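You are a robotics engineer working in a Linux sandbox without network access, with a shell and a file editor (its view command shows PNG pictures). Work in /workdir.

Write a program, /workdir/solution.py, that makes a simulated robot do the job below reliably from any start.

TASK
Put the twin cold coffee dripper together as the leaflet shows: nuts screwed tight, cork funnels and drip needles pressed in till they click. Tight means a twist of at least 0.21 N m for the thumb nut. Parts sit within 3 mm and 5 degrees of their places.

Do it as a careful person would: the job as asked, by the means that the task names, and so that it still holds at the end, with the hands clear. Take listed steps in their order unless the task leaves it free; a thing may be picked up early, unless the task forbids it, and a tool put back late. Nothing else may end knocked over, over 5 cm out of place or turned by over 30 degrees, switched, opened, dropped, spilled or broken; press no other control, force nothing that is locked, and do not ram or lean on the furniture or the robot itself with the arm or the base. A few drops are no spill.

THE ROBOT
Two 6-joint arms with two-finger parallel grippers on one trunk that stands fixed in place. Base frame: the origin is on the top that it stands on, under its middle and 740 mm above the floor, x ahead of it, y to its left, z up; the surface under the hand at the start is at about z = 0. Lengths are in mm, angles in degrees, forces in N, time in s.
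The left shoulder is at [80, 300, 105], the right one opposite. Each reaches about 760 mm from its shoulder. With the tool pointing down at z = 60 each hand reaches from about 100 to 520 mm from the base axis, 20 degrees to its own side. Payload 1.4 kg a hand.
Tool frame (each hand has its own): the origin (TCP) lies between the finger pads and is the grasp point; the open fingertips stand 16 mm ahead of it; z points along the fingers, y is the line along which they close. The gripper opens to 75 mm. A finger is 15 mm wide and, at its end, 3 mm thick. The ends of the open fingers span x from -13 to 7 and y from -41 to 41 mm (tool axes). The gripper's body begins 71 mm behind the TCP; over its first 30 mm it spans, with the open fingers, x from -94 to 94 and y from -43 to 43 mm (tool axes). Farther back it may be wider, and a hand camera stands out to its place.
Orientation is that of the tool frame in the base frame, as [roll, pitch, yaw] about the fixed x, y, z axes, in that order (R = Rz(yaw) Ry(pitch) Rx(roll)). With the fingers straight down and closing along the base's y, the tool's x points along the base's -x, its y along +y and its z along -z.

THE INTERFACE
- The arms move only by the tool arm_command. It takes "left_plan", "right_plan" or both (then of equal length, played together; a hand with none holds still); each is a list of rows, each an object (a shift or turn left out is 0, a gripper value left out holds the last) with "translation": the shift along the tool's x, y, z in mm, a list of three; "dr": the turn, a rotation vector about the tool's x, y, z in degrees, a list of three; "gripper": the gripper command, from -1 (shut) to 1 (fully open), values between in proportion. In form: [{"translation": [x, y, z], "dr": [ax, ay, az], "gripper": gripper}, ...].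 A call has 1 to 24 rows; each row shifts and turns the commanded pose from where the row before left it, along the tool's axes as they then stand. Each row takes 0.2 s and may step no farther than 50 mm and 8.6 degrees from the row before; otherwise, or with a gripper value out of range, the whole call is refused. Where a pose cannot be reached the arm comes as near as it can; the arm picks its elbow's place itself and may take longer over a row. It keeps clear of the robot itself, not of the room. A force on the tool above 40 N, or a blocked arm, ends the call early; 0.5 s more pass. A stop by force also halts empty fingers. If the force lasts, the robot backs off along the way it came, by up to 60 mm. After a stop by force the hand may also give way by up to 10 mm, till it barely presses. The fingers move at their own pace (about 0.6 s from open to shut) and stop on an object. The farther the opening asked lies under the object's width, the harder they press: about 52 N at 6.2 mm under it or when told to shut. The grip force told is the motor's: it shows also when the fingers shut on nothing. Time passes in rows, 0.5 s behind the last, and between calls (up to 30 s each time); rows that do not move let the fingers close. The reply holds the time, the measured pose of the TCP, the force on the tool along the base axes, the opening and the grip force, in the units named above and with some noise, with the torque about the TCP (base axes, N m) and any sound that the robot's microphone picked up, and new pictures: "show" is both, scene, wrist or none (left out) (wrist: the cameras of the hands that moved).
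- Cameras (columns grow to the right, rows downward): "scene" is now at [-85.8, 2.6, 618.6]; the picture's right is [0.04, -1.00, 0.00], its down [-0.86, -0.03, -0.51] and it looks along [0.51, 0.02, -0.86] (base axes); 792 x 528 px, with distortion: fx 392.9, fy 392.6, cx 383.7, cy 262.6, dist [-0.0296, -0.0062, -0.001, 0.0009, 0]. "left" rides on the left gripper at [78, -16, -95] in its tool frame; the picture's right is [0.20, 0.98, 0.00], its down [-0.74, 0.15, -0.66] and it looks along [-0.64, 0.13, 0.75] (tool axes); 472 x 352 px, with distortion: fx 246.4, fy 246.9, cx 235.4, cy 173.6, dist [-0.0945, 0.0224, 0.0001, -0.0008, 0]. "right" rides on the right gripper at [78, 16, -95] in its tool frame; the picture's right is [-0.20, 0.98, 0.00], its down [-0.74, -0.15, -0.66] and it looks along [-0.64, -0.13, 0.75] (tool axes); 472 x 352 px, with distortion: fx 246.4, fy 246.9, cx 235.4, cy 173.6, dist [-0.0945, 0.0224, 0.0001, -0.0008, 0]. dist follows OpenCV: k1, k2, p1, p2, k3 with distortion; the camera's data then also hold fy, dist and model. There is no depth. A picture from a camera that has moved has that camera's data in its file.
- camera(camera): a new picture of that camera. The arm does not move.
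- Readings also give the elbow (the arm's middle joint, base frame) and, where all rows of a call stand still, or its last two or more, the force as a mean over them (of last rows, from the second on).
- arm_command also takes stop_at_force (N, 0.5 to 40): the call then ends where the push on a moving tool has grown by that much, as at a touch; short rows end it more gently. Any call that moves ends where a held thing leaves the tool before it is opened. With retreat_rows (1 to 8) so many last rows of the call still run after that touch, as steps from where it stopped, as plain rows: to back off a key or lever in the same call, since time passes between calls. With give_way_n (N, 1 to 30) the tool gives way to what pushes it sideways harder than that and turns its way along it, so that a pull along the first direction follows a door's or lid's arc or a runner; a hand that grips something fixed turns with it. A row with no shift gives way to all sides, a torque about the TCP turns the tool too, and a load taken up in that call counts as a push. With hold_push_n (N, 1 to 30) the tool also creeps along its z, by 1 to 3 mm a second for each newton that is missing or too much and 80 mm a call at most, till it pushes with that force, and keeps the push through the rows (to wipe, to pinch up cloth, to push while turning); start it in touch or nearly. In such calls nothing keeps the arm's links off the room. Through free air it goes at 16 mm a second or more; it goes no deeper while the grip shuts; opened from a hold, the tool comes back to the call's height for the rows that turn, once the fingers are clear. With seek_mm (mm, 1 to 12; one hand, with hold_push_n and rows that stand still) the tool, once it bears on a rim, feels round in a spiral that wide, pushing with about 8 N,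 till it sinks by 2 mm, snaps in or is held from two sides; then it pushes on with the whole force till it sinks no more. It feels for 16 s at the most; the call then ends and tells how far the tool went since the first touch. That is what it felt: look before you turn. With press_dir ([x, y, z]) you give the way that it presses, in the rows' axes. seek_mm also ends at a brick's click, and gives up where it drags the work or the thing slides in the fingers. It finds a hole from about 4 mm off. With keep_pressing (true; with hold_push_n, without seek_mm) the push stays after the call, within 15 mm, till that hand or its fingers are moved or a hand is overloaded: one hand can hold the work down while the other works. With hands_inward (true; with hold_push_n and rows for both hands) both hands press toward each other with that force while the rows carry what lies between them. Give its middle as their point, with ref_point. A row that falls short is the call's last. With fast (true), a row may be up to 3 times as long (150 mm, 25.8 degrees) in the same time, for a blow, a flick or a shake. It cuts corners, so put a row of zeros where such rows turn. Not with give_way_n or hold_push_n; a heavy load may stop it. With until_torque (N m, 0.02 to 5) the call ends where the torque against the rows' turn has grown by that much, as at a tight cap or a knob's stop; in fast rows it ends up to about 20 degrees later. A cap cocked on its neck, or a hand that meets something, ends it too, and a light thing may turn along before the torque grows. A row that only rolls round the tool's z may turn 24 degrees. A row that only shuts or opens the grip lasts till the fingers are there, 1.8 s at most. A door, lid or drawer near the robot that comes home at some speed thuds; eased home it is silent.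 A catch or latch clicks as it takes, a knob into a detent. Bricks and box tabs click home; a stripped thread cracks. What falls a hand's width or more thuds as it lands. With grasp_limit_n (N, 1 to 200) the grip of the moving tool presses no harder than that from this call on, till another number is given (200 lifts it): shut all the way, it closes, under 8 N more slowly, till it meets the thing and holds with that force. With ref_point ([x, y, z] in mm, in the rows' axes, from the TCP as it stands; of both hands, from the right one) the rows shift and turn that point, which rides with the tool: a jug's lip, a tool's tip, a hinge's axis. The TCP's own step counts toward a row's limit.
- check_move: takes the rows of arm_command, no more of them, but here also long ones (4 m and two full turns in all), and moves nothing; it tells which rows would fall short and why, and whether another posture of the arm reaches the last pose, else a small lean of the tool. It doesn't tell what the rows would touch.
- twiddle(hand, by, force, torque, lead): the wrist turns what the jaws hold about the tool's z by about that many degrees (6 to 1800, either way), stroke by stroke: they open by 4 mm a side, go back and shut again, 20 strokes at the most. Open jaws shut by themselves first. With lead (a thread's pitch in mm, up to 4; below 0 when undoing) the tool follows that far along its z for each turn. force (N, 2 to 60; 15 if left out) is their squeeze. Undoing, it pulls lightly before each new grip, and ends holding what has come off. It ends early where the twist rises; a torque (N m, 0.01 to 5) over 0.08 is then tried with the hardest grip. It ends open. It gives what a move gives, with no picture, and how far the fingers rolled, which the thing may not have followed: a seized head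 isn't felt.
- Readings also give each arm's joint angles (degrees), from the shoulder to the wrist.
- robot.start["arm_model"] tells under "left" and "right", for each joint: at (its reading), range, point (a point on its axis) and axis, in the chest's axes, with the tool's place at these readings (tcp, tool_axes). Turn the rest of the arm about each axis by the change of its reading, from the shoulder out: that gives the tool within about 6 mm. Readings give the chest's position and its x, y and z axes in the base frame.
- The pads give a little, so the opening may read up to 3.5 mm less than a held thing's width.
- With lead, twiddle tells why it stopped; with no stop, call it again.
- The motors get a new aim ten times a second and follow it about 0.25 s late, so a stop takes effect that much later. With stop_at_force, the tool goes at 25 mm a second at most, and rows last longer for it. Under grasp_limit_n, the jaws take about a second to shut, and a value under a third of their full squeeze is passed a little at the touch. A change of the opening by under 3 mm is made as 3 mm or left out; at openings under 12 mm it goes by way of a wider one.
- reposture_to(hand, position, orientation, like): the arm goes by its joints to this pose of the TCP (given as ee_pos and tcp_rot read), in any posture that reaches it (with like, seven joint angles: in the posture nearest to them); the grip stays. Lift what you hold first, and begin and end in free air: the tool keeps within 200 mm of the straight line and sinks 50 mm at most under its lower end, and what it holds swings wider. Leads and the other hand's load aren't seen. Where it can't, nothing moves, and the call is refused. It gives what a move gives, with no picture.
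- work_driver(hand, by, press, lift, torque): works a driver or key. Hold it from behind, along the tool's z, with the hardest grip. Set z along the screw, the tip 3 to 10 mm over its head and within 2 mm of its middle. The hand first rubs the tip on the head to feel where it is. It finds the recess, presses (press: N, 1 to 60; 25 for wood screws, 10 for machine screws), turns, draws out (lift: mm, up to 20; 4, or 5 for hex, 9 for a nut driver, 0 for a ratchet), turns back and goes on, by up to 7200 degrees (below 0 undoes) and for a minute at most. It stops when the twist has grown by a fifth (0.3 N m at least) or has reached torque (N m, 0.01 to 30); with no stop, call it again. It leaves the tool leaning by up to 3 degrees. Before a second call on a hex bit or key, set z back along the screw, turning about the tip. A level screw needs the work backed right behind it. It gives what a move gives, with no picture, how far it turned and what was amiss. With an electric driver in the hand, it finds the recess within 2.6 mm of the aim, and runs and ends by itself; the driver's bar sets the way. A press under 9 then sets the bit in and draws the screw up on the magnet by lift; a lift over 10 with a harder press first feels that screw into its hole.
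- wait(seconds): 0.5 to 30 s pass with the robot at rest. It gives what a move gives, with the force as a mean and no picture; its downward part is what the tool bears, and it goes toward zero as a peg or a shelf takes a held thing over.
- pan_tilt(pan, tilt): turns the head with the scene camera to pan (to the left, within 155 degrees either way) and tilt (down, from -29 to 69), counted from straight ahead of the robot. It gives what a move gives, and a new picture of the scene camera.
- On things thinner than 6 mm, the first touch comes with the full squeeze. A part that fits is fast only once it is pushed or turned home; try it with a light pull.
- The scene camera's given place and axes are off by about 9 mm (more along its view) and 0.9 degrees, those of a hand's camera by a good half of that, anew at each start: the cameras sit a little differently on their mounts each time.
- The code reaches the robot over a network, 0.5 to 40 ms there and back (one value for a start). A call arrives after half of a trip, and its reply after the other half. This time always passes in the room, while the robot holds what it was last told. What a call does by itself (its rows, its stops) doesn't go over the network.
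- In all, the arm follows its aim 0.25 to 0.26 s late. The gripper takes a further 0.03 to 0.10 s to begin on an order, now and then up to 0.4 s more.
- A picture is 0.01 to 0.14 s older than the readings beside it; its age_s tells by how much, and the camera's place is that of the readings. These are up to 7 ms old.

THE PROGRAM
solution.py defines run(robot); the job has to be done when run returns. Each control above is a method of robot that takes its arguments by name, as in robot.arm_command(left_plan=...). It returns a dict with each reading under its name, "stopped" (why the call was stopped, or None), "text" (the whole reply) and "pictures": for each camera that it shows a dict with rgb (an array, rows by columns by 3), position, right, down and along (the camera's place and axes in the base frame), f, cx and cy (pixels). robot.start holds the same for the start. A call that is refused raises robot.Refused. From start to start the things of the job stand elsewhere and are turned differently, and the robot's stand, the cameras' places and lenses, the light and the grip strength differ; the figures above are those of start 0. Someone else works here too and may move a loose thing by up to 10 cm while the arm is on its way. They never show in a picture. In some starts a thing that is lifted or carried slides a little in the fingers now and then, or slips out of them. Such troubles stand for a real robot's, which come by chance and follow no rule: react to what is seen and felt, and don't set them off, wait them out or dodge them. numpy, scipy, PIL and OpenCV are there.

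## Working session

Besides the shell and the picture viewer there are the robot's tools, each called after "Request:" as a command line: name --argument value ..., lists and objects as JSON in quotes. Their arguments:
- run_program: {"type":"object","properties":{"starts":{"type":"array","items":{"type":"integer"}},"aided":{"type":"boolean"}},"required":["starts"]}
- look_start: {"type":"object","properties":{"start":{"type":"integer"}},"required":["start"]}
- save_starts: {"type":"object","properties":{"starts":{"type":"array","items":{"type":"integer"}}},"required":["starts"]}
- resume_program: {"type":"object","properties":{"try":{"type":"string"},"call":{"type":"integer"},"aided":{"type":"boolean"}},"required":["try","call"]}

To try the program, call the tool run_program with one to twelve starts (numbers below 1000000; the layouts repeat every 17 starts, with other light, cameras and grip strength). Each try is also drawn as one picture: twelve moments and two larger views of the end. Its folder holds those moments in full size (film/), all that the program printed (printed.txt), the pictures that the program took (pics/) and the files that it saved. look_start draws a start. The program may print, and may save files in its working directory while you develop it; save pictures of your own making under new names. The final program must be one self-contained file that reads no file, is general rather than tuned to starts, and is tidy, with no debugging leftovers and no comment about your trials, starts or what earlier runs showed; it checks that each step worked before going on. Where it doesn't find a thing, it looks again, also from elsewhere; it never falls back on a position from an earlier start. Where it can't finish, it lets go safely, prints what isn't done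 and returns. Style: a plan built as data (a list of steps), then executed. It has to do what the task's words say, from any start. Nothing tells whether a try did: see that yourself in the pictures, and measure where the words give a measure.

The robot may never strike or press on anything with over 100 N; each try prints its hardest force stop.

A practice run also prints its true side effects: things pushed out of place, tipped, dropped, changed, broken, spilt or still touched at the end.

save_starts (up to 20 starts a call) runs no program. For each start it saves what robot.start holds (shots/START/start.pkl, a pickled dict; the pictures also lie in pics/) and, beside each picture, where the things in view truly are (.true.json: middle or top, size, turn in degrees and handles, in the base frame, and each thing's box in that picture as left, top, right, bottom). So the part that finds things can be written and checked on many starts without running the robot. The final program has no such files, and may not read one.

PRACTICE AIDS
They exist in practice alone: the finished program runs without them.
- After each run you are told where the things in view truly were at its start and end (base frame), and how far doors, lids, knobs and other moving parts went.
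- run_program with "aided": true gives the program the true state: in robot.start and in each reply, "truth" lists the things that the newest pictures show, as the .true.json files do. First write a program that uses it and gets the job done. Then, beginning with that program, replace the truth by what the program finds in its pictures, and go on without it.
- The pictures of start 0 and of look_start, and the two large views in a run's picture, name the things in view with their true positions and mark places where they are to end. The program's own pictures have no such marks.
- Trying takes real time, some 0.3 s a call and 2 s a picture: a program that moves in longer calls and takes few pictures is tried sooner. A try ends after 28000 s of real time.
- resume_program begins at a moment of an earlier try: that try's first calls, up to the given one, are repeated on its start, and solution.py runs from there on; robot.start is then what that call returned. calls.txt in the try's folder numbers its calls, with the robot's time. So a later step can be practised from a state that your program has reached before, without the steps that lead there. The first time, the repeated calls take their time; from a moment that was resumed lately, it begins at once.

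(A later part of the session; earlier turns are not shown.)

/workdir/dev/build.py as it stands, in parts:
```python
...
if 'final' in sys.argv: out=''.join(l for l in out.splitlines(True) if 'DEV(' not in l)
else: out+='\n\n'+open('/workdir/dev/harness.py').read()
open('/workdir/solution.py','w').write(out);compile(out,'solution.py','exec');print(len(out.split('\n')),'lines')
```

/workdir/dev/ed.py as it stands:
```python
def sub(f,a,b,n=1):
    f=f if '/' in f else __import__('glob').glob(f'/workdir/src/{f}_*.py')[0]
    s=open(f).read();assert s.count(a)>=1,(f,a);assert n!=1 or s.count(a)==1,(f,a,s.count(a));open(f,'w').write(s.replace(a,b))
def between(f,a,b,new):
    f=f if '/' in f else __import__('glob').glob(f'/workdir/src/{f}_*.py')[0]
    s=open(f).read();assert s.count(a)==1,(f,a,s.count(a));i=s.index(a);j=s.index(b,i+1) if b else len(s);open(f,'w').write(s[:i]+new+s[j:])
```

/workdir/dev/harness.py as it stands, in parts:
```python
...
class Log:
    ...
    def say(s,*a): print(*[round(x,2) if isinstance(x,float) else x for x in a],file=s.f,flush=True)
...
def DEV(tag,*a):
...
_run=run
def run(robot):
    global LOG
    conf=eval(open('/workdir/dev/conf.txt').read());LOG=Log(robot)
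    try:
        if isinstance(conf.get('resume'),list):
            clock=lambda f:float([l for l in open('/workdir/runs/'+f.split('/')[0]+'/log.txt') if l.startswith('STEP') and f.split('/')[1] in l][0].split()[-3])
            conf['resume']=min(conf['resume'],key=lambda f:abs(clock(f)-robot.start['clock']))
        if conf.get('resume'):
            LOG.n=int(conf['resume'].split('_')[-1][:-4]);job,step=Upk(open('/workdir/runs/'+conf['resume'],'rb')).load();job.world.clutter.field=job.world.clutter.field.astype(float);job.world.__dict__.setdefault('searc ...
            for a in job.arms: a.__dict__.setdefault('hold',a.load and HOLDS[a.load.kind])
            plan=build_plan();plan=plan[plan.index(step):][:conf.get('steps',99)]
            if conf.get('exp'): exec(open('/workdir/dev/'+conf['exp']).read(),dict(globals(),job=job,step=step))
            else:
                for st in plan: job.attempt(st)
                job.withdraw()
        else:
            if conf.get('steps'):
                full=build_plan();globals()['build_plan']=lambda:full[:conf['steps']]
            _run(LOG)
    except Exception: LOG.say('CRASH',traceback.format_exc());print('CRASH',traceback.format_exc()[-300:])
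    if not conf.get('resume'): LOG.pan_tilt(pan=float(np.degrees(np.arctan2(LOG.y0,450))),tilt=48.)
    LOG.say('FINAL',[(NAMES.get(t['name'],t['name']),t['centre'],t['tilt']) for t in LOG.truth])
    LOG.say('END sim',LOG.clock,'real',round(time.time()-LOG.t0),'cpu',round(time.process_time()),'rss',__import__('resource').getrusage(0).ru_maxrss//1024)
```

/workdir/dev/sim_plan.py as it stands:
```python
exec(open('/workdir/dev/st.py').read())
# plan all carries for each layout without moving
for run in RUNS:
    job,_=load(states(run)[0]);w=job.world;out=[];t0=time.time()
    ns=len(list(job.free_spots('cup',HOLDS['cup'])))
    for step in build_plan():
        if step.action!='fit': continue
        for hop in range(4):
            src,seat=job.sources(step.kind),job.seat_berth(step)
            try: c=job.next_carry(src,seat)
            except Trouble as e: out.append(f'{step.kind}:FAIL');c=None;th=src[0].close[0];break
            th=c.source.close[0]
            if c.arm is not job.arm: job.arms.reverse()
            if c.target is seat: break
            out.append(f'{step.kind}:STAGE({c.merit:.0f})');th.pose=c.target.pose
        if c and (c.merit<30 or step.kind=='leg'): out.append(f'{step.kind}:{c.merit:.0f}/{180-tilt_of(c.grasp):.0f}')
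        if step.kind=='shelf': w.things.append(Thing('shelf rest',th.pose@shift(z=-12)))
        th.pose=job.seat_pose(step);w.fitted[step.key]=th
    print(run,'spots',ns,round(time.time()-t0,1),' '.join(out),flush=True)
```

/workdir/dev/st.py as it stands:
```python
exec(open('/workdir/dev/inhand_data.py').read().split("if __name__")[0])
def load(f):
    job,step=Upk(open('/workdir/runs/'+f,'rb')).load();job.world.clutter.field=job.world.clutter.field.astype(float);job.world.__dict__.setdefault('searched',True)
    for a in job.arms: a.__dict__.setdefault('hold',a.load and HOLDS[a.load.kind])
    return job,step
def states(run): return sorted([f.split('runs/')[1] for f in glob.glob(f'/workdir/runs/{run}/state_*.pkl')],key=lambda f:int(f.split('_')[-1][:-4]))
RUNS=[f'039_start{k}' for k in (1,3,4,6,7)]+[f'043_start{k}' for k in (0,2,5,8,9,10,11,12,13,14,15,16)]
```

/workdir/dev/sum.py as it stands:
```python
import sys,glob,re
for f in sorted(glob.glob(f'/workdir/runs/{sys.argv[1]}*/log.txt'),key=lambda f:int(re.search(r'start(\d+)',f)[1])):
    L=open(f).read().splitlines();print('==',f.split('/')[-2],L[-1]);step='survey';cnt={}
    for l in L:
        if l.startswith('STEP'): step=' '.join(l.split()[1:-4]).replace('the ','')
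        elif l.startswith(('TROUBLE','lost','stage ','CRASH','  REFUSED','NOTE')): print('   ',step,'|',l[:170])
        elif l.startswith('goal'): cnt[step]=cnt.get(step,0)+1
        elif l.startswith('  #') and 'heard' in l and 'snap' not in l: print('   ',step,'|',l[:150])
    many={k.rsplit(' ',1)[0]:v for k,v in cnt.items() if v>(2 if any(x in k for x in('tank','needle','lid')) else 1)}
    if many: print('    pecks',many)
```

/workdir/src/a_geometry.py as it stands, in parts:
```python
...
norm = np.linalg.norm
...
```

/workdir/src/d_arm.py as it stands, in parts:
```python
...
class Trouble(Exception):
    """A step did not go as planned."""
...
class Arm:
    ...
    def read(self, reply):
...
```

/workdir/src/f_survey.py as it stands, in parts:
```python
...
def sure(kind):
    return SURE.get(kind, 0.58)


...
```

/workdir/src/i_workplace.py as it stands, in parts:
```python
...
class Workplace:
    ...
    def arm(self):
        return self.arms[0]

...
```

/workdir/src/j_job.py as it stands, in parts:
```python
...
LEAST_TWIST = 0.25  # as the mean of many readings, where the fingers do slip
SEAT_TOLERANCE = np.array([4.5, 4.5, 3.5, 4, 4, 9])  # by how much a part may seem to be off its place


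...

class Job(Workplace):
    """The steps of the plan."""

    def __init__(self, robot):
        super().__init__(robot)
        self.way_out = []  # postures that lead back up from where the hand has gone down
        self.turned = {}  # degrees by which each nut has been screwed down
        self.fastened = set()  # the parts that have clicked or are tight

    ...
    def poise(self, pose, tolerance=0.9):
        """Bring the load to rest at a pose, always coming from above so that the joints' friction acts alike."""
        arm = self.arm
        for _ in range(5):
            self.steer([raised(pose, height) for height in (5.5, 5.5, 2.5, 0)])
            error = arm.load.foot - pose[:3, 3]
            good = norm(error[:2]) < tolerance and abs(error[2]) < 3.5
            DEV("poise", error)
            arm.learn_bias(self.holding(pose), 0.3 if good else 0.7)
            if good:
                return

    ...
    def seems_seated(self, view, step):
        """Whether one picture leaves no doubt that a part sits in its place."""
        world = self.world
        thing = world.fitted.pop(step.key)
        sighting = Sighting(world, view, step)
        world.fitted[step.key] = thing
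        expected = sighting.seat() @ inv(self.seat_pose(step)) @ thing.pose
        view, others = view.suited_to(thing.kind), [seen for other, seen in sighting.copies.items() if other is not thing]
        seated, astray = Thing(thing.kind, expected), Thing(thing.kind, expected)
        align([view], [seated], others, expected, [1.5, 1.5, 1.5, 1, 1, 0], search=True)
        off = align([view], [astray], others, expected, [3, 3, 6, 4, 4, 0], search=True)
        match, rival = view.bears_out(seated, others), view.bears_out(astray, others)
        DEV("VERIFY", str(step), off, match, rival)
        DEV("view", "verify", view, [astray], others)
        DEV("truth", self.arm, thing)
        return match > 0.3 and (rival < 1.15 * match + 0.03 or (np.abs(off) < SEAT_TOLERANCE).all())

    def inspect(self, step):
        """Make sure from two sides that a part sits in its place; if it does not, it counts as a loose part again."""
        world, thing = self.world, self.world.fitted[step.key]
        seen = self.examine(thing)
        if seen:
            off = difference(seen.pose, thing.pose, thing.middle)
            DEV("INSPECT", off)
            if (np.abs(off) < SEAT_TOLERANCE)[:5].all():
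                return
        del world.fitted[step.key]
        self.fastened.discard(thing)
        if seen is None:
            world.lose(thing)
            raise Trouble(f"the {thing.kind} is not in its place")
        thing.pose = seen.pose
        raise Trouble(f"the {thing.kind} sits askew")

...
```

```bash
cd /workdir; python3 - <<'E'
exec(open('/workdir/dev/ed.py').read())
sub('j','''SEAT_TOLERANCE = np.array([4.5, 4.5, 3.5, 4, 4, 9])  # by how much a part may seem to be off its place
''','')
sub('j','''class Job(Workplace):''','''def looks_seated(off):
    """Whether a part that seems to be off its place by a shift and a turn may still be in it; it cannot be too low."""
    return norm(off[:2]) < 5 and off[2] < 3.5 and norm(off[3:5]) < 6


class Job(Workplace):''')
sub('j','(np.abs(off) < SEAT_TOLERANCE).all())','looks_seated(off))')
sub('j','if (np.abs(off) < SEAT_TOLERANCE)[:5].all():','if looks_seated(off):')
sub('j','return match > 0.3 and','return match > 0.5 * sure(thing.kind) and')
sub('j','''            DEV("poise", error)
''','''            DEV("poise", error)
            if norm(error) > 20:
                raise Trouble(f"the {arm.load.kind} has met something")
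''')
sub('/workdir/dev/harness.py',"""            _run(LOG)
""","""            LOG.say('cwd',os.getcwd());dice=np.random.default_rng(int(abs(robot.start['left_ee_pos'][0])*10+abs(robot.start['right_ee_pos'][2])*1e4))
            if dice.random()<conf.get('inspect',0):
                old=Job.seems_seated;Job.seems_seated=lambda *a:old(*a) and False
            _run(LOG)
""")
sub('/workdir/dev/sum.py',"('TROUBLE','lost','stage ','CRASH','  REFUSED','NOTE')","('TROUBLE','lost','SLID','CRASH','  REFUSED','NOTE')")
sub('/workdir/dev/sum.py',"        elif l.startswith('goal')","        elif l.startswith('take') and l.split(']')[-2].split()[-1] in('0.','-0.') or l.startswith('take') and float(l.split()[-1])>5: print('   ',step,'| stage',l[:110])\n        elif l.startswith('goal')")
E
echo "{'inspect':0.3}" > dev/conf.txt; python3 dev/build.py; cp -r src /tmp/src_ctx10a
```

```text
2484 lines
```

Request:
run_program --starts '[17,18,19,20,21,22,23,24,25,26]' --aided true

```text
start 17: the program ran to its end; ended at 1327 s after 664 calls; force stops 0; side effects: none; picture: runs/047_start17/film.png
truly, at the start (base frame, mm): dripper shelf middle [245.0, -30.0, 17.0], turned -90.0 degrees; dripper leg middle [490.0, 20.0, 76.0], turned -90.0 degrees; coffee flask middle [113.0, -52.0, 36.0], turned -65.0 degrees; grounds cup middle [398.0, 277.0, 34.0], turned -13.0 degrees; mesh filter middle [231.0, 335.0, 30.0], turned 12.0 degrees; water tank middle [506.0, 275.0, 48.0], turned -175.0 degrees; tank lid middle [464.0, 172.0, 8.0], turned 104.0 degrees; dripper leg middle [490.0, -80.0, 76.0], turned -90.0 degrees; coffee flask middle [235.0, -333.0, 36.0], turned -85.0 degrees; grounds cup middle [339.0, -254.0, 34.0], turned -24.0 degrees; mesh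 filter middle [132.0, -232.0, 30.0], turned -8.0 degrees; water tank middle [653.0, -326.0, 48.0], turned -99.0 degrees; tank lid middle [477.0, -155.0, 8.0], turned -170.0 degrees; cork funnel middle [106.0, 101.0, 8.0], turned 166.0 degrees; thumb nut middle [200.0, 244.0, 8.0], turned -12.0 degrees; drip needle middle [230.0, -217.0, 52.0], turned 90.0 degrees
truly, at the end (base frame, mm): dripper shelf middle [370.0, -31.0, 131.0], turned -90.0 degrees; dripper leg middle [370.0, -145.0, 80.0], turned -90.0 degrees; coffee flask middle [369.0, 20.0, 55.0], turned -96.0 degrees; grounds cup middle [371.0, -81.0, 152.0], turned -64.0 degrees; water tank middle [370.0, 19.0, 226.0], turned 133.0 degrees; tank lid middle [371.0, 19.0, 275.0], turned 94.0 degrees; dripper leg middle [370.0, 85.0, 80.0], turned -90.0 degrees; coffee flask middle [370.0, -80.0, 57.0], turned -16.0 degrees; grounds cup middle [370.0, 19.0, 152.0], turned 45.0 degrees; mesh filter middle [371.0, -82.0, 170.0], turned 46.0 degrees; water tank middle [236.0, 38.0, 38.0], turned -166.0 degrees; tank lid middle [359.0, -15.0, 163.0], turned 171.0 degrees; cork funnel middle [369.0, 19.0, 92.0], turned 116.0 degrees; thumb nut middle [370.0, 85.0, 144.0], turned -55.0 degrees; drip needle middle [244.0, 9.0, 35.0], turned 16.0 degrees; cork funnel middle [373.0, -78.0, 94.0], turned 107.0 degrees

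start 18: the program ran to its end; ended at 597 s after 190 calls; force stops 1, the hardest at 40 N; side effects: none; picture: runs/047_start18/film.png
truly, at the start (base frame, mm): dripper shelf middle [245.0, 70.0, 17.0], turned -90.0 degrees; dripper leg middle [490.0, 120.0, 76.0], turned -90.0 degrees; coffee flask middle [147.0, 184.0, 36.0], turned -118.0 degrees; grounds cup middle [475.0, 242.0, 34.0], turned -118.0 degrees; mesh filter middle [391.0, 309.0, 30.0], turned 91.0 degrees; water tank middle [492.0, 355.0, 48.0], turned 171.0 degrees; dripper leg middle [490.0, 20.0, 76.0], turned -90.0 degrees; coffee flask middle [131.0, -148.0, 36.0], turned -85.0 degrees; grounds cup middle [316.0, -143.0, 34.0], turned -120.0 degrees; mesh filter middle [425.0, -168.0, 30.0], turned -16.0 degrees; water tank middle [473.0, -77.0, 48.0], turned -8.0 degrees; tank lid middle [291.0, -237.0, 8.0], turned -163.0 degrees; cork funnel middle [284.0, 276.0, 8.0], turned 101.0 degrees; thumb nut middle [199.0, 304.0, 8.0], turned 66.0 degrees; drip needle middle [230.0, -117.0, 52.0], turned 90.0 degrees; cork funnel middle [619.0, -220.0, 8.0], turned -66.0 degrees
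truly, at the end (base frame, mm): dripper shelf middle [245.0, 70.0, 17.0], turned -90.0 degrees; dripper leg middle [490.0, 120.0, 76.0], turned -90.0 degrees; coffee flask middle [369.0, 19.0, 58.0], turned 152.0 degrees; grounds cup middle [475.0, 242.0, 34.0], turned -118.0 degrees; mesh filter middle [391.0, 309.0, 30.0], turned 91.0 degrees; water tank middle [492.0, 355.0, 48.0], turned 171.0 degrees; tank lid middle [249.0, 461.0, 8.0], turned 173.0 degrees; dripper leg middle [490.0, 20.0, 76.0], turned -90.0 degrees; coffee flask middle [369.0, 120.0, 55.0], turned -35.0 degrees; grounds cup middle [316.0, -143.0, 34.0], turned -120.0 degrees; mesh filter middle [425.0, -168.0, 30.0], turned -16.0 degrees; water tank middle [473.0, -77.0, 48.0], turned -8.0 degrees; tank lid middle [291.0, -237.0, 8.0], turned -163.0 degrees; cork funnel middle [369.0, 120.0, 92.0], turned 72.0 degrees; thumb nut middle [199.0, 304.0, 8.0], turned 66.0 degrees; drip needle middle [230.0, -117.0, 52.0], turned 90.0 degrees
Stopped, because there is no free way for the arm. Not done: fit the right cork, press the right cork, fit the left leg, fit the right leg, fit the shelf, fit the left nut, tighten the left nut, fit the right nut, tighten the right nut, fit the left cup, fit the right cup, fit the left filter, fit the right filter, fit the left tank, fit the right tank, fit the left needle, press the left needle, fit the right needle, press the right needle, fit the left lid, fit the right lid.

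start 19: the program ran to its end; ended at 381 s after 91 calls; force stops 0; side effects: none; picture: runs/047_start19/film.png
truly, at the start (base frame, mm): dripper shelf middle [245.0, 70.0, 17.0], turned -90.0 degrees; dripper leg middle [490.0, 120.0, 76.0], turned -90.0 degrees; coffee flask middle [132.0, 145.0, 36.0], turned 112.0 degrees; grounds cup middle [560.0, 452.0, 34.0], turned -27.0 degrees; mesh filter middle [481.0, 207.0, 30.0], turned 110.0 degrees; water tank middle [289.0, 406.0, 48.0], turned -1.0 degrees; tank lid middle [273.0, 300.0, 8.0], turned -64.0 degrees; dripper leg middle [490.0, 20.0, 76.0], turned -90.0 degrees; coffee flask middle [673.0, -226.0, 36.0], turned 113.0 degrees; grounds cup middle [480.0, -226.0, 34.0], turned 100.0 degrees; mesh filter middle [576.0, -207.0, 30.0], turned 156.0 degrees; water tank middle [334.0, -258.0, 48.0], turned -173.0 degrees; tank lid middle [372.0, -126.0, 8.0], turned 105.0 degrees; cork funnel middle [166.0, 247.0, 8.0], turned -10.0 degrees; thumb nut middle [455.0, 301.0, 8.0], turned -140.0 degrees; drip needle middle [230.0, -117.0, 52.0], turned 90.0 degrees
truly, at the end (base frame, mm): dripper shelf middle [245.0, 70.0, 17.0], turned -90.0 degrees; dripper leg middle [490.0, 120.0, 76.0], turned -90.0 degrees; coffee flask middle [370.0, 120.0, 55.0], turned 122.0 degrees; grounds cup middle [560.0, 452.0, 34.0], turned -27.0 degrees; mesh filter middle [481.0, 207.0, 30.0], turned 110.0 degrees; water tank middle [289.0, 406.0, 48.0], turned -1.0 degrees; tank lid middle [273.0, 300.0, 8.0], turned -64.0 degrees; dripper leg middle [490.0, 20.0, 76.0], turned -90.0 degrees; coffee flask middle [673.0, -226.0, 36.0], turned 113.0 degrees; grounds cup middle [480.0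, -226.0, 34.0], turned 100.0 degrees; mesh filter middle [576.0, -207.0, 30.0], turned 156.0 degrees; water tank middle [334.0, -258.0, 48.0], turned -173.0 degrees; tank lid middle [372.0, -126.0, 8.0], turned 105.0 degrees; cork funnel middle [166.0, 247.0, 8.0], turned -10.0 degrees; thumb nut middle [455.0, 301.0, 8.0], turned -140.0 degrees; drip needle middle [230.0, -117.0, 52.0], turned 90.0 degrees
Stopped, because no flask is to be found. Not done: fit the right flask, fit the left cork, press the left cork, fit the right cork, press the right cork, fit the left leg, fit the right leg, fit the shelf, fit the left nut, tighten the left nut, fit the right nut, tighten the right nut, fit the left cup, fit the right cup, fit the left filter, fit the right filter, fit the left tank, fit the right tank, fit the left needle, press the left needle, fit the right needle, press the right needle, fit the left lid, fit the right lid.

start 20: the program ran to its end; ended at 487 s after 174 calls; force stops 0; side effects: none; picture: runs/047_start20/film.png
truly, at the start (base frame, mm): dripper shelf middle [245.0, 270.0, 17.0], turned -90.0 degrees; dripper leg middle [490.0, 320.0, 76.0], turned -90.0 degrees; coffee flask middle [464.0, 511.0, 36.0], turned -108.0 degrees; grounds cup middle [537.0, 651.0, 34.0], turned 123.0 degrees; mesh filter middle [361.0, 496.0, 30.0], turned 90.0 degrees; water tank middle [549.0, 530.0, 48.0], turned 88.0 degrees; tank lid middle [484.0, 407.0, 8.0], turned -155.0 degrees; dripper leg middle [490.0, 220.0, 76.0], turned -90.0 degrees; coffee flask middle [314.0, -58.0, 36.0], turned 2.0 degrees; grounds cup middle [407.0, -22.0, 34.0], turned -90.0 degrees; mesh filter middle [141.0, -57.0, 30.0], turned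 78.0 degrees; water tank middle [485.0, 17.0, 48.0], turned 166.0 degrees; tank lid middle [610.0, -41.0, 8.0], turned 166.0 degrees; cork funnel middle [193.0, 475.0, 8.0], turned 160.0 degrees; drip needle middle [230.0, 83.0, 52.0], turned 90.0 degrees; cork funnel middle [392.0, 58.0, 8.0], turned 76.0 degrees
truly, at the end (base frame, mm): dripper shelf middle [245.0, 270.0, 17.0], turned -90.0 degrees; dripper leg middle [370.0, 385.0, 80.0], turned -90.0 degrees; coffee flask middle [370.0, 320.0, 55.0], turned -138.0 degrees; grounds cup middle [537.0, 651.0, 34.0], turned 123.0 degrees; mesh filter middle [361.0, 496.0, 30.0], turned 90.0 degrees; water tank middle [549.0, 530.0, 48.0], turned 88.0 degrees; tank lid middle [484.0, 407.0, 8.0], turned -155.0 degrees; dripper leg middle [490.0, 220.0, 76.0], turned -90.0 degrees; coffee flask middle [369.0, 220.0, 55.0], turned 62.0 degrees; grounds cup middle [407.0, -22.0, 34.0], turned -90.0 degrees; mesh filter middle [141.0, -57.0, 30.0], turned 78.0 degrees; water tank middle [486.0, 16.0, 48.0], turned 166.0 degrees; tank lid middle [610.0, -41.0, 8.0], turned 166.0 degrees; cork funnel middle [370.0, 320.0, 92.0], turned 100.0 degrees; thumb nut middle [123.0, 422.0, 8.0], turned -67.0 degrees; drip needle middle [230.0, 83.0, 52.0], turned 90.0 degrees
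Stopped, because neither hand can get at the leg. Not done: fit the left leg, fit the right leg, fit the shelf, fit the left nut, tighten the left nut, fit the right nut, tighten the right nut, fit the left cup, fit the right cup, fit the left filter, fit the right filter, fit the left tank, fit the right tank, fit the left needle, press the left needle, fit the right needle, press the right needle, fit the left lid, fit the right lid.

start 21: the program ran to its end; ended at 1260 s after 604 calls; force stops 0; side effects: none; picture: runs/047_start21/film.png
truly, at the start (base frame, mm): dripper shelf middle [245.0, -80.0, 17.0], turned -90.0 degrees; dripper leg middle [490.0, -30.0, 76.0], turned -90.0 degrees; coffee flask middle [274.0, 268.0, 36.0], turned 177.0 degrees; grounds cup middle [497.0, 208.0, 34.0], turned -56.0 degrees; mesh filter middle [482.0, 76.0, 30.0], turned -47.0 degrees; water tank middle [660.0, 225.0, 48.0], turned 151.0 degrees; tank lid middle [389.0, 198.0, 8.0], turned 87.0 degrees; dripper leg middle [490.0, -130.0, 76.0], turned -90.0 degrees; coffee flask middle [167.0, -215.0, 36.0], turned 7.0 degrees; grounds cup middle [380.0, -333.0, 34.0], turned -174.0 degrees; mesh filter middle [668.0, -372.0, 30.0], turned 4.0 degrees; water tank middle [479.0, -393.0, 48.0], turned 137.0 degrees; tank lid middle [482.0, -277.0, 8.0], turned 91.0 degrees; cork funnel middle [147.0, 57.0, 8.0], turned -114.0 degrees; thumb nut middle [148.0, 136.0, 8.0], turned -143.0 degrees; drip needle middle [230.0, -267.0, 52.0], turned 90.0 degrees
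truly, at the end (base frame, mm): dripper shelf middle [370.0, -81.0, 131.0], turned -90.0 degrees; dripper leg middle [370.0, -195.0, 80.0], turned -91.0 degrees; coffee flask middle [369.0, -31.0, 55.0], turned 138.0 degrees; grounds cup middle [371.0, -131.0, 152.0], turned -106.0 degrees; water tank middle [660.0, 225.0, 48.0], turned 151.0 degrees; tank lid middle [389.0, 198.0, 8.0], turned 87.0 degrees; dripper leg middle [370.0, 35.0, 80.0], turned -90.0 degrees; coffee flask middle [370.0, -129.0, 57.0], turned 36.0 degrees; grounds cup middle [369.0, -32.0, 152.0], turned -123.0 degrees; mesh filter middle [372.0, -131.0, 170.0], turned 34.0 degrees; water tank middle [369.0, -32.0, 226.0], turned -163.0 degrees; tank lid middle [482.0, -277.0, 8.0], turned 91.0 degrees; cork funnel middle [369.0, -31.0, 92.0], turned -92.0 degrees; thumb nut middle [370.0, -195.0, 144.0], turned 62.0 degrees; drip needle middle [230.0, -267.0, 52.0], turned 90.0 degrees; cork funnel middle [372.0, -133.0, 94.0], turned 129.0 degrees
Stopped, because the left hand has come down on something. Not done: fit the right tank, fit the left needle, press the left needle, fit the right needle, press the right needle, fit the left lid, fit the right lid.

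start 22: the program ran to its end; ended at 909 s after 341 calls; force stops 0; side effects: none; picture: runs/047_start22/film.png
truly, at the start (base frame, mm): dripper shelf middle [245.0, 270.0, 17.0], turned -90.0 degrees; dripper leg middle [490.0, 320.0, 76.0], turned -90.0 degrees; coffee flask middle [131.0, 473.0, 36.0], turned -120.0 degrees; grounds cup middle [317.0, 470.0, 34.0], turned 31.0 degrees; mesh filter middle [567.0, 651.0, 30.0], turned -126.0 degrees; water tank middle [486.0, 585.0, 48.0], turned -97.0 degrees; tank lid middle [406.0, 470.0, 8.0], turned -89.0 degrees; dripper leg middle [490.0, 220.0, 76.0], turned -90.0 degrees; coffee flask middle [359.0, -44.0, 36.0], turned 30.0 degrees; grounds cup middle [387.0, 54.0, 34.0], turned 128.0 degrees; mesh filter middle [299.0, 46.0, 30.0], turned -25.0 degrees; water tank middle [588.0, -4.0, 48.0], turned -177.0 degrees; tank lid middle [480.0, 44.0, 8.0], turned 106.0 degrees; cork funnel middle [275.0, 566.0, 8.0], turned -76.0 degrees; thumb nut middle [489.0, 483.0, 8.0], turned 27.0 degrees; drip needle middle [230.0, 83.0, 52.0], turned 90.0 degrees
truly, at the end (base frame, mm): dripper shelf middle [245.0, 270.0, 17.0], turned -90.0 degrees; dripper leg middle [371.0, 155.0, 80.0], turned -90.0 degrees; coffee flask middle [370.0, 319.0, 55.0], turned 153.0 degrees; grounds cup middle [317.0, 470.0, 34.0], turned 31.0 degrees; mesh filter middle [567.0, 651.0, 30.0], turned -126.0 degrees; water tank middle [486.0, 585.0, 48.0], turned -97.0 degrees; tank lid middle [406.0, 470.0, 8.0], turned -89.0 degrees; dripper leg middle [370.0, 385.0, 80.0], turned -90.0 degrees; coffee flask middle [370.0, 220.0, 55.0], turned 21.0 degrees; grounds cup middle [387.0, 54.0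, 34.0], turned 128.0 degrees; mesh filter middle [299.0, 46.0, 30.0], turned -25.0 degrees; water tank middle [588.0, -4.0, 48.0], turned -177.0 degrees; tank lid middle [480.0, 44.0, 8.0], turned 106.0 degrees; cork funnel middle [370.0, 319.0, 92.0], turned 178.0 degrees; thumb nut middle [489.0, 483.0, 8.0], turned 27.0 degrees; drip needle middle [230.0, 83.0, 52.0], turned 90.0 degrees
Stopped, because no leg is to be found. Not done: fit the right leg, fit the shelf, fit the left nut, tighten the left nut, fit the right nut, tighten the right nut, fit the left cup, fit the right cup, fit the left filter, fit the right filter, fit the left tank, fit the right tank, fit the left needle, press the left needle, fit the right needle, press the right needle, fit the left lid, fit the right lid.

start 23: the program ran to its end; ended at 797 s after 270 calls; force stops 0; side effects: none; picture: runs/047_start23/film.png
truly, at the start (base frame, mm): dripper shelf middle [245.0, -230.0, 17.0], turned -90.0 degrees; dripper leg middle [490.0, -180.0, 76.0], turned -90.0 degrees; coffee flask middle [292.0, 150.0, 36.0], turned -19.0 degrees; grounds cup middle [287.0, 54.0, 34.0], turned 3.0 degrees; mesh filter middle [122.0, -179.0, 30.0], turned -45.0 degrees; water tank middle [461.0, 97.0, 48.0], turned 34.0 degrees; tank lid middle [436.0, -18.0, 8.0], turned 61.0 degrees; dripper leg middle [490.0, -280.0, 76.0], turned -90.0 degrees; coffee flask middle [103.0, -520.0, 36.0], turned 21.0 degrees; grounds cup middle [463.0, -528.0, 34.0], turned 37.0 degrees; mesh filter middle [488.0, -447.0, 30.0], turned 82.0 degrees; water tank middle [633.0, -538.0, 48.0], turned -132.0 degrees; tank lid middle [487.0, -371.0, 8.0], turned 97.0 degrees; cork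 funnel middle [145.0, 115.0, 8.0], turned -126.0 degrees; thumb nut middle [157.0, -28.0, 8.0], turned 179.0 degrees; drip needle middle [230.0, -417.0, 52.0], turned 90.0 degrees
truly, at the end (base frame, mm): dripper shelf middle [245.0, -230.0, 17.0], turned -90.0 degrees; dripper leg middle [346.0, -23.0, 28.0], turned -91.0 degrees; coffee flask middle [369.0, -279.0, 55.0], turned -78.0 degrees; grounds cup middle [287.0, 54.0, 34.0], turned 3.0 degrees; mesh filter middle [122.0, -179.0, 30.0], turned -45.0 degrees; water tank middle [461.0, 97.0, 48.0], turned 34.0 degrees; tank lid middle [444.0, -18.0, 8.0], turned 61.0 degrees; dripper leg middle [376.0, -111.0, 83.0], turned -90.0 degrees; coffee flask middle [370.0, -180.0, 55.0], turned 121.0 degrees; grounds cup middle [463.0, -528.0, 34.0], turned 37.0 degrees; mesh filter middle [488.0, -447.0, 30.0], turned 82.0 degrees; water tank middle [633.0, -538.0, 48.0], turned -132.0 degrees; tank lid middle [487.0, -371.0, 8.0], turned 97.0 degrees; cork funnel middle [369.0, -279.0, 92.0], turned 165.0 degrees; thumb nut middle [157.0, -28.0, 8.0], turned 179.0 degrees; drip needle middle [230.0, -417.0, 52.0], turned 90.0 degrees
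Stopped, because no leg is to be found. Not done: fit the left leg, fit the right leg, fit the shelf, fit the left nut, tighten the left nut, fit the right nut, tighten the right nut, fit the left cup, fit the right cup, fit the left filter, fit the right filter, fit the left tank, fit the right tank, fit the left needle, press the left needle, fit the right needle, press the right needle, fit the left lid, fit the right lid.

start 24: the program ran to its end; ended at 672 s after 237 calls; force stops 0; side effects: none; picture: runs/047_start24/film.png
truly, at the start (base frame, mm): dripper shelf middle [245.0, 170.0, 17.0], turned -90.0 degrees; dripper leg middle [490.0, 220.0, 76.0], turned -90.0 degrees; coffee flask middle [111.0, 459.0, 36.0], turned 148.0 degrees; grounds cup middle [402.0, 452.0, 34.0], turned -92.0 degrees; mesh filter middle [487.0, 507.0, 30.0], turned 83.0 degrees; water tank middle [610.0, 484.0, 48.0], turned 108.0 degrees; tank lid middle [248.0, 519.0, 8.0], turned -70.0 degrees; dripper leg middle [490.0, 120.0, 76.0], turned -90.0 degrees; coffee flask middle [310.0, -138.0, 36.0], turned 141.0 degrees; grounds cup middle [160.0, -147.0, 34.0], turned 167.0 degrees; mesh filter middle [467.0, -51.0, 30.0], turned 96.0 degrees; water tank middle [540.0, -157.0, 48.0], turned 34.0 degrees; tank lid middle [475.0, 33.0, 8.0], turned 93.0 degrees; cork funnel middle [363.0, 374.0, 8.0], turned 101.0 degrees; thumb nut middle [157.0, 307.0, 8.0], turned 148.0 degrees; drip needle middle [230.0, -17.0, 52.0], turned 90.0 degrees
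truly, at the end (base frame, mm): dripper shelf middle [245.0, 170.0, 17.0], turned -90.0 degrees; dripper leg middle [377.0, 56.0, 80.0], turned -88.0 degrees; coffee flask middle [372.0, 222.0, 57.0], turned 39.0 degrees; grounds cup middle [402.0, 452.0, 34.0], turned -92.0 degrees; mesh filter middle [487.0, 507.0, 30.0], turned 83.0 degrees; water tank middle [610.0, 484.0, 48.0], turned 108.0 degrees; tank lid middle [248.0, 519.0, 8.0], turned -70.0 degrees; dripper leg middle [371.0, 286.0, 80.0], turned -88.0 degrees; coffee flask middle [375.0, 122.0, 55.0], turned 155.0 degrees; grounds cup middle [160.0, -147.0, 34.0], turned 167.0 degrees; mesh filter middle [467.0, -51.0, 30.0], turned 96.0 degrees; water tank middle [540.0, -157.0, 48.0], turned 34.0 degrees; tank lid middle [475.0, 33.0, 8.0], turned 93.0 degrees; cork funnel middle [375.0, 122.0, 92.0], turned 83.0 degrees; thumb nut middle [157.0, 307.0, 8.0], turned 148.0 degrees; drip needle middle [230.0, -17.0, 52.0], turned 90.0 degrees
Stopped, because no leg is to be found. Not done: fit the right leg, fit the shelf, fit the left nut, tighten the left nut, fit the right nut, tighten the right nut, fit the left cup, fit the right cup, fit the left filter, fit the right filter, fit the left tank, fit the right tank, fit the left needle, press the left needle, fit the right needle, press the right needle, fit the left lid, fit the right lid.

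start 25: the program ran to its end; ended at 1359 s after 656 calls; force stops 0; side effects: none; picture: runs/047_start25/film.png
truly, at the start (base frame, mm): dripper shelf middle [245.0, 70.0, 17.0], turned -90.0 degrees; dripper leg middle [490.0, 120.0, 76.0], turned -90.0 degrees; coffee flask middle [494.0, 335.0, 36.0], turned -150.0 degrees; grounds cup middle [478.0, 220.0, 34.0], turned -31.0 degrees; water tank middle [340.0, 349.0, 48.0], turned -116.0 degrees; tank lid middle [607.0, 354.0, 8.0], turned -65.0 degrees; dripper leg middle [490.0, 20.0, 76.0], turned -90.0 degrees; coffee flask middle [320.0, -175.0, 36.0], turned -175.0 degrees; grounds cup middle [159.0, 2.0, 34.0], turned -91.0 degrees; mesh filter middle [625.0, -208.0, 30.0], turned 83.0 degrees; water tank middle [73.0, -97.0, 48.0], turned 117.0 degrees; tank lid middle [445.0, -148.0, 8.0], turned 92.0 degrees; thumb nut middle [66.0, 131.0, 8.0], turned -29.0 degrees; drip needle middle [230.0, -117.0, 52.0], turned 90.0 degrees; cork funnel middle [488.0, -245.0, 8.0], turned 125.0 degrees; thumb nut middle [172.0, 68.0, 8.0], turned -61.0 degrees
truly, at the end (base frame, mm): dripper shelf middle [370.0, 70.0, 131.0], turned -90.0 degrees; dripper leg middle [370.0, 185.0, 80.0], turned -90.0 degrees; coffee flask middle [371.0, 120.0, 55.0], turned 161.0 degrees; grounds cup middle [371.0, 20.0, 152.0], turned -51.0 degrees; water tank middle [371.0, 119.0, 226.0], turned -155.0 degrees; tank lid middle [607.0, 354.0, 8.0], turned -65.0 degrees; dripper leg middle [370.0, -46.0, 80.0], turned -90.0 degrees; coffee flask middle [369.0, 19.0, 55.0], turned -176.0 degrees; grounds cup middle [370.0, 119.0, 152.0], turned -120.0 degrees; water tank middle [372.0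, 20.0, 227.0], turned -124.0 degrees; tank lid middle [370.0, 119.0, 275.0], turned 63.0 degrees; cork funnel middle [371.0, 120.0, 92.0], turned -122.0 degrees; thumb nut middle [370.0, -46.0, 144.0], turned -34.0 degrees; drip needle middle [371.0, 119.0, 256.0], turned 131.0 degrees; cork funnel middle [369.0, 19.0, 92.0], turned 155.0 degrees; thumb nut middle [370.0, 185.0, 144.0], turned -33.0 degrees
Stopped, because the left hand has come down on something. Not done: fit the right lid.

start 26: the program ran to its end; ended at 1167 s after 609 calls; force stops 0; side effects: none; picture: runs/047_start26/film.png
truly, at the start (base frame, mm): dripper shelf middle [245.0, 270.0, 17.0], turned -90.0 degrees; dripper leg middle [490.0, 320.0, 76.0], turned -90.0 degrees; coffee flask middle [485.0, 500.0, 36.0], turned -78.0 degrees; grounds cup middle [130.0, 560.0, 34.0], turned 94.0 degrees; mesh filter middle [490.0, 402.0, 30.0], turned 72.0 degrees; water tank middle [337.0, 571.0, 48.0], turned -70.0 degrees; tank lid middle [628.0, 606.0, 8.0], turned -56.0 degrees; dripper leg middle [490.0, 220.0, 76.0], turned -90.0 degrees; coffee flask middle [313.0, 47.0, 36.0], turned 12.0 degrees; grounds cup middle [587.0, 3.0, 34.0], turned -97.0 degrees; mesh filter middle [472.0, 146.0, 30.0], turned 153.0 degrees; water tank middle [494.0, -27.0, 48.0], turned -59.0 degrees; tank lid middle [464.0, 66.0, 8.0], turned 7.0 degrees; cork funnel middle [325.0, 473.0, 8.0], turned 128.0 degrees; thumb nut middle [218.0, 483.0, 8.0], turned -111.0 degrees; drip needle middle [230.0, 83.0, 52.0], turned 90.0 degrees
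truly, at the end (base frame, mm): dripper shelf middle [370.0, 269.0, 131.0], turned -89.0 degrees; dripper leg middle [370.0, 385.0, 80.0], turned -91.0 degrees; coffee flask middle [370.0, 220.0, 55.0], turned -168.0 degrees; grounds cup middle [370.0, 320.0, 152.0], turned 25.0 degrees; water tank middle [371.0, 320.0, 226.0], turned -110.0 degrees; tank lid middle [371.0, 220.0, 275.0], turned -75.0 degrees; dripper leg middle [370.0, 155.0, 80.0], turned -90.0 degrees; coffee flask middle [370.0, 319.0, 55.0], turned 62.0 degrees; grounds cup middle [371.0, 219.0, 152.0], turned -96.0 degrees; water tank middle [371.0, 219.0, 226.0], turned -59.0 degrees; tank lid middle [372.0, 320.0, 275.0], turned 27.0 degrees; cork funnel middle [370.0, 319.0, 92.0], turned 178.0 degrees; thumb nut middle [370.0, 385.0, 144.0], turned -163.0 degrees; drip needle middle [371.0, 320.0, 256.0], turned 161.0 degrees; cork funnel middle [370.0, 220.0, 92.0], turned 5.0 degrees; thumb nut middle [370.0, 155.0, 144.0], turned -148.0 degrees
```

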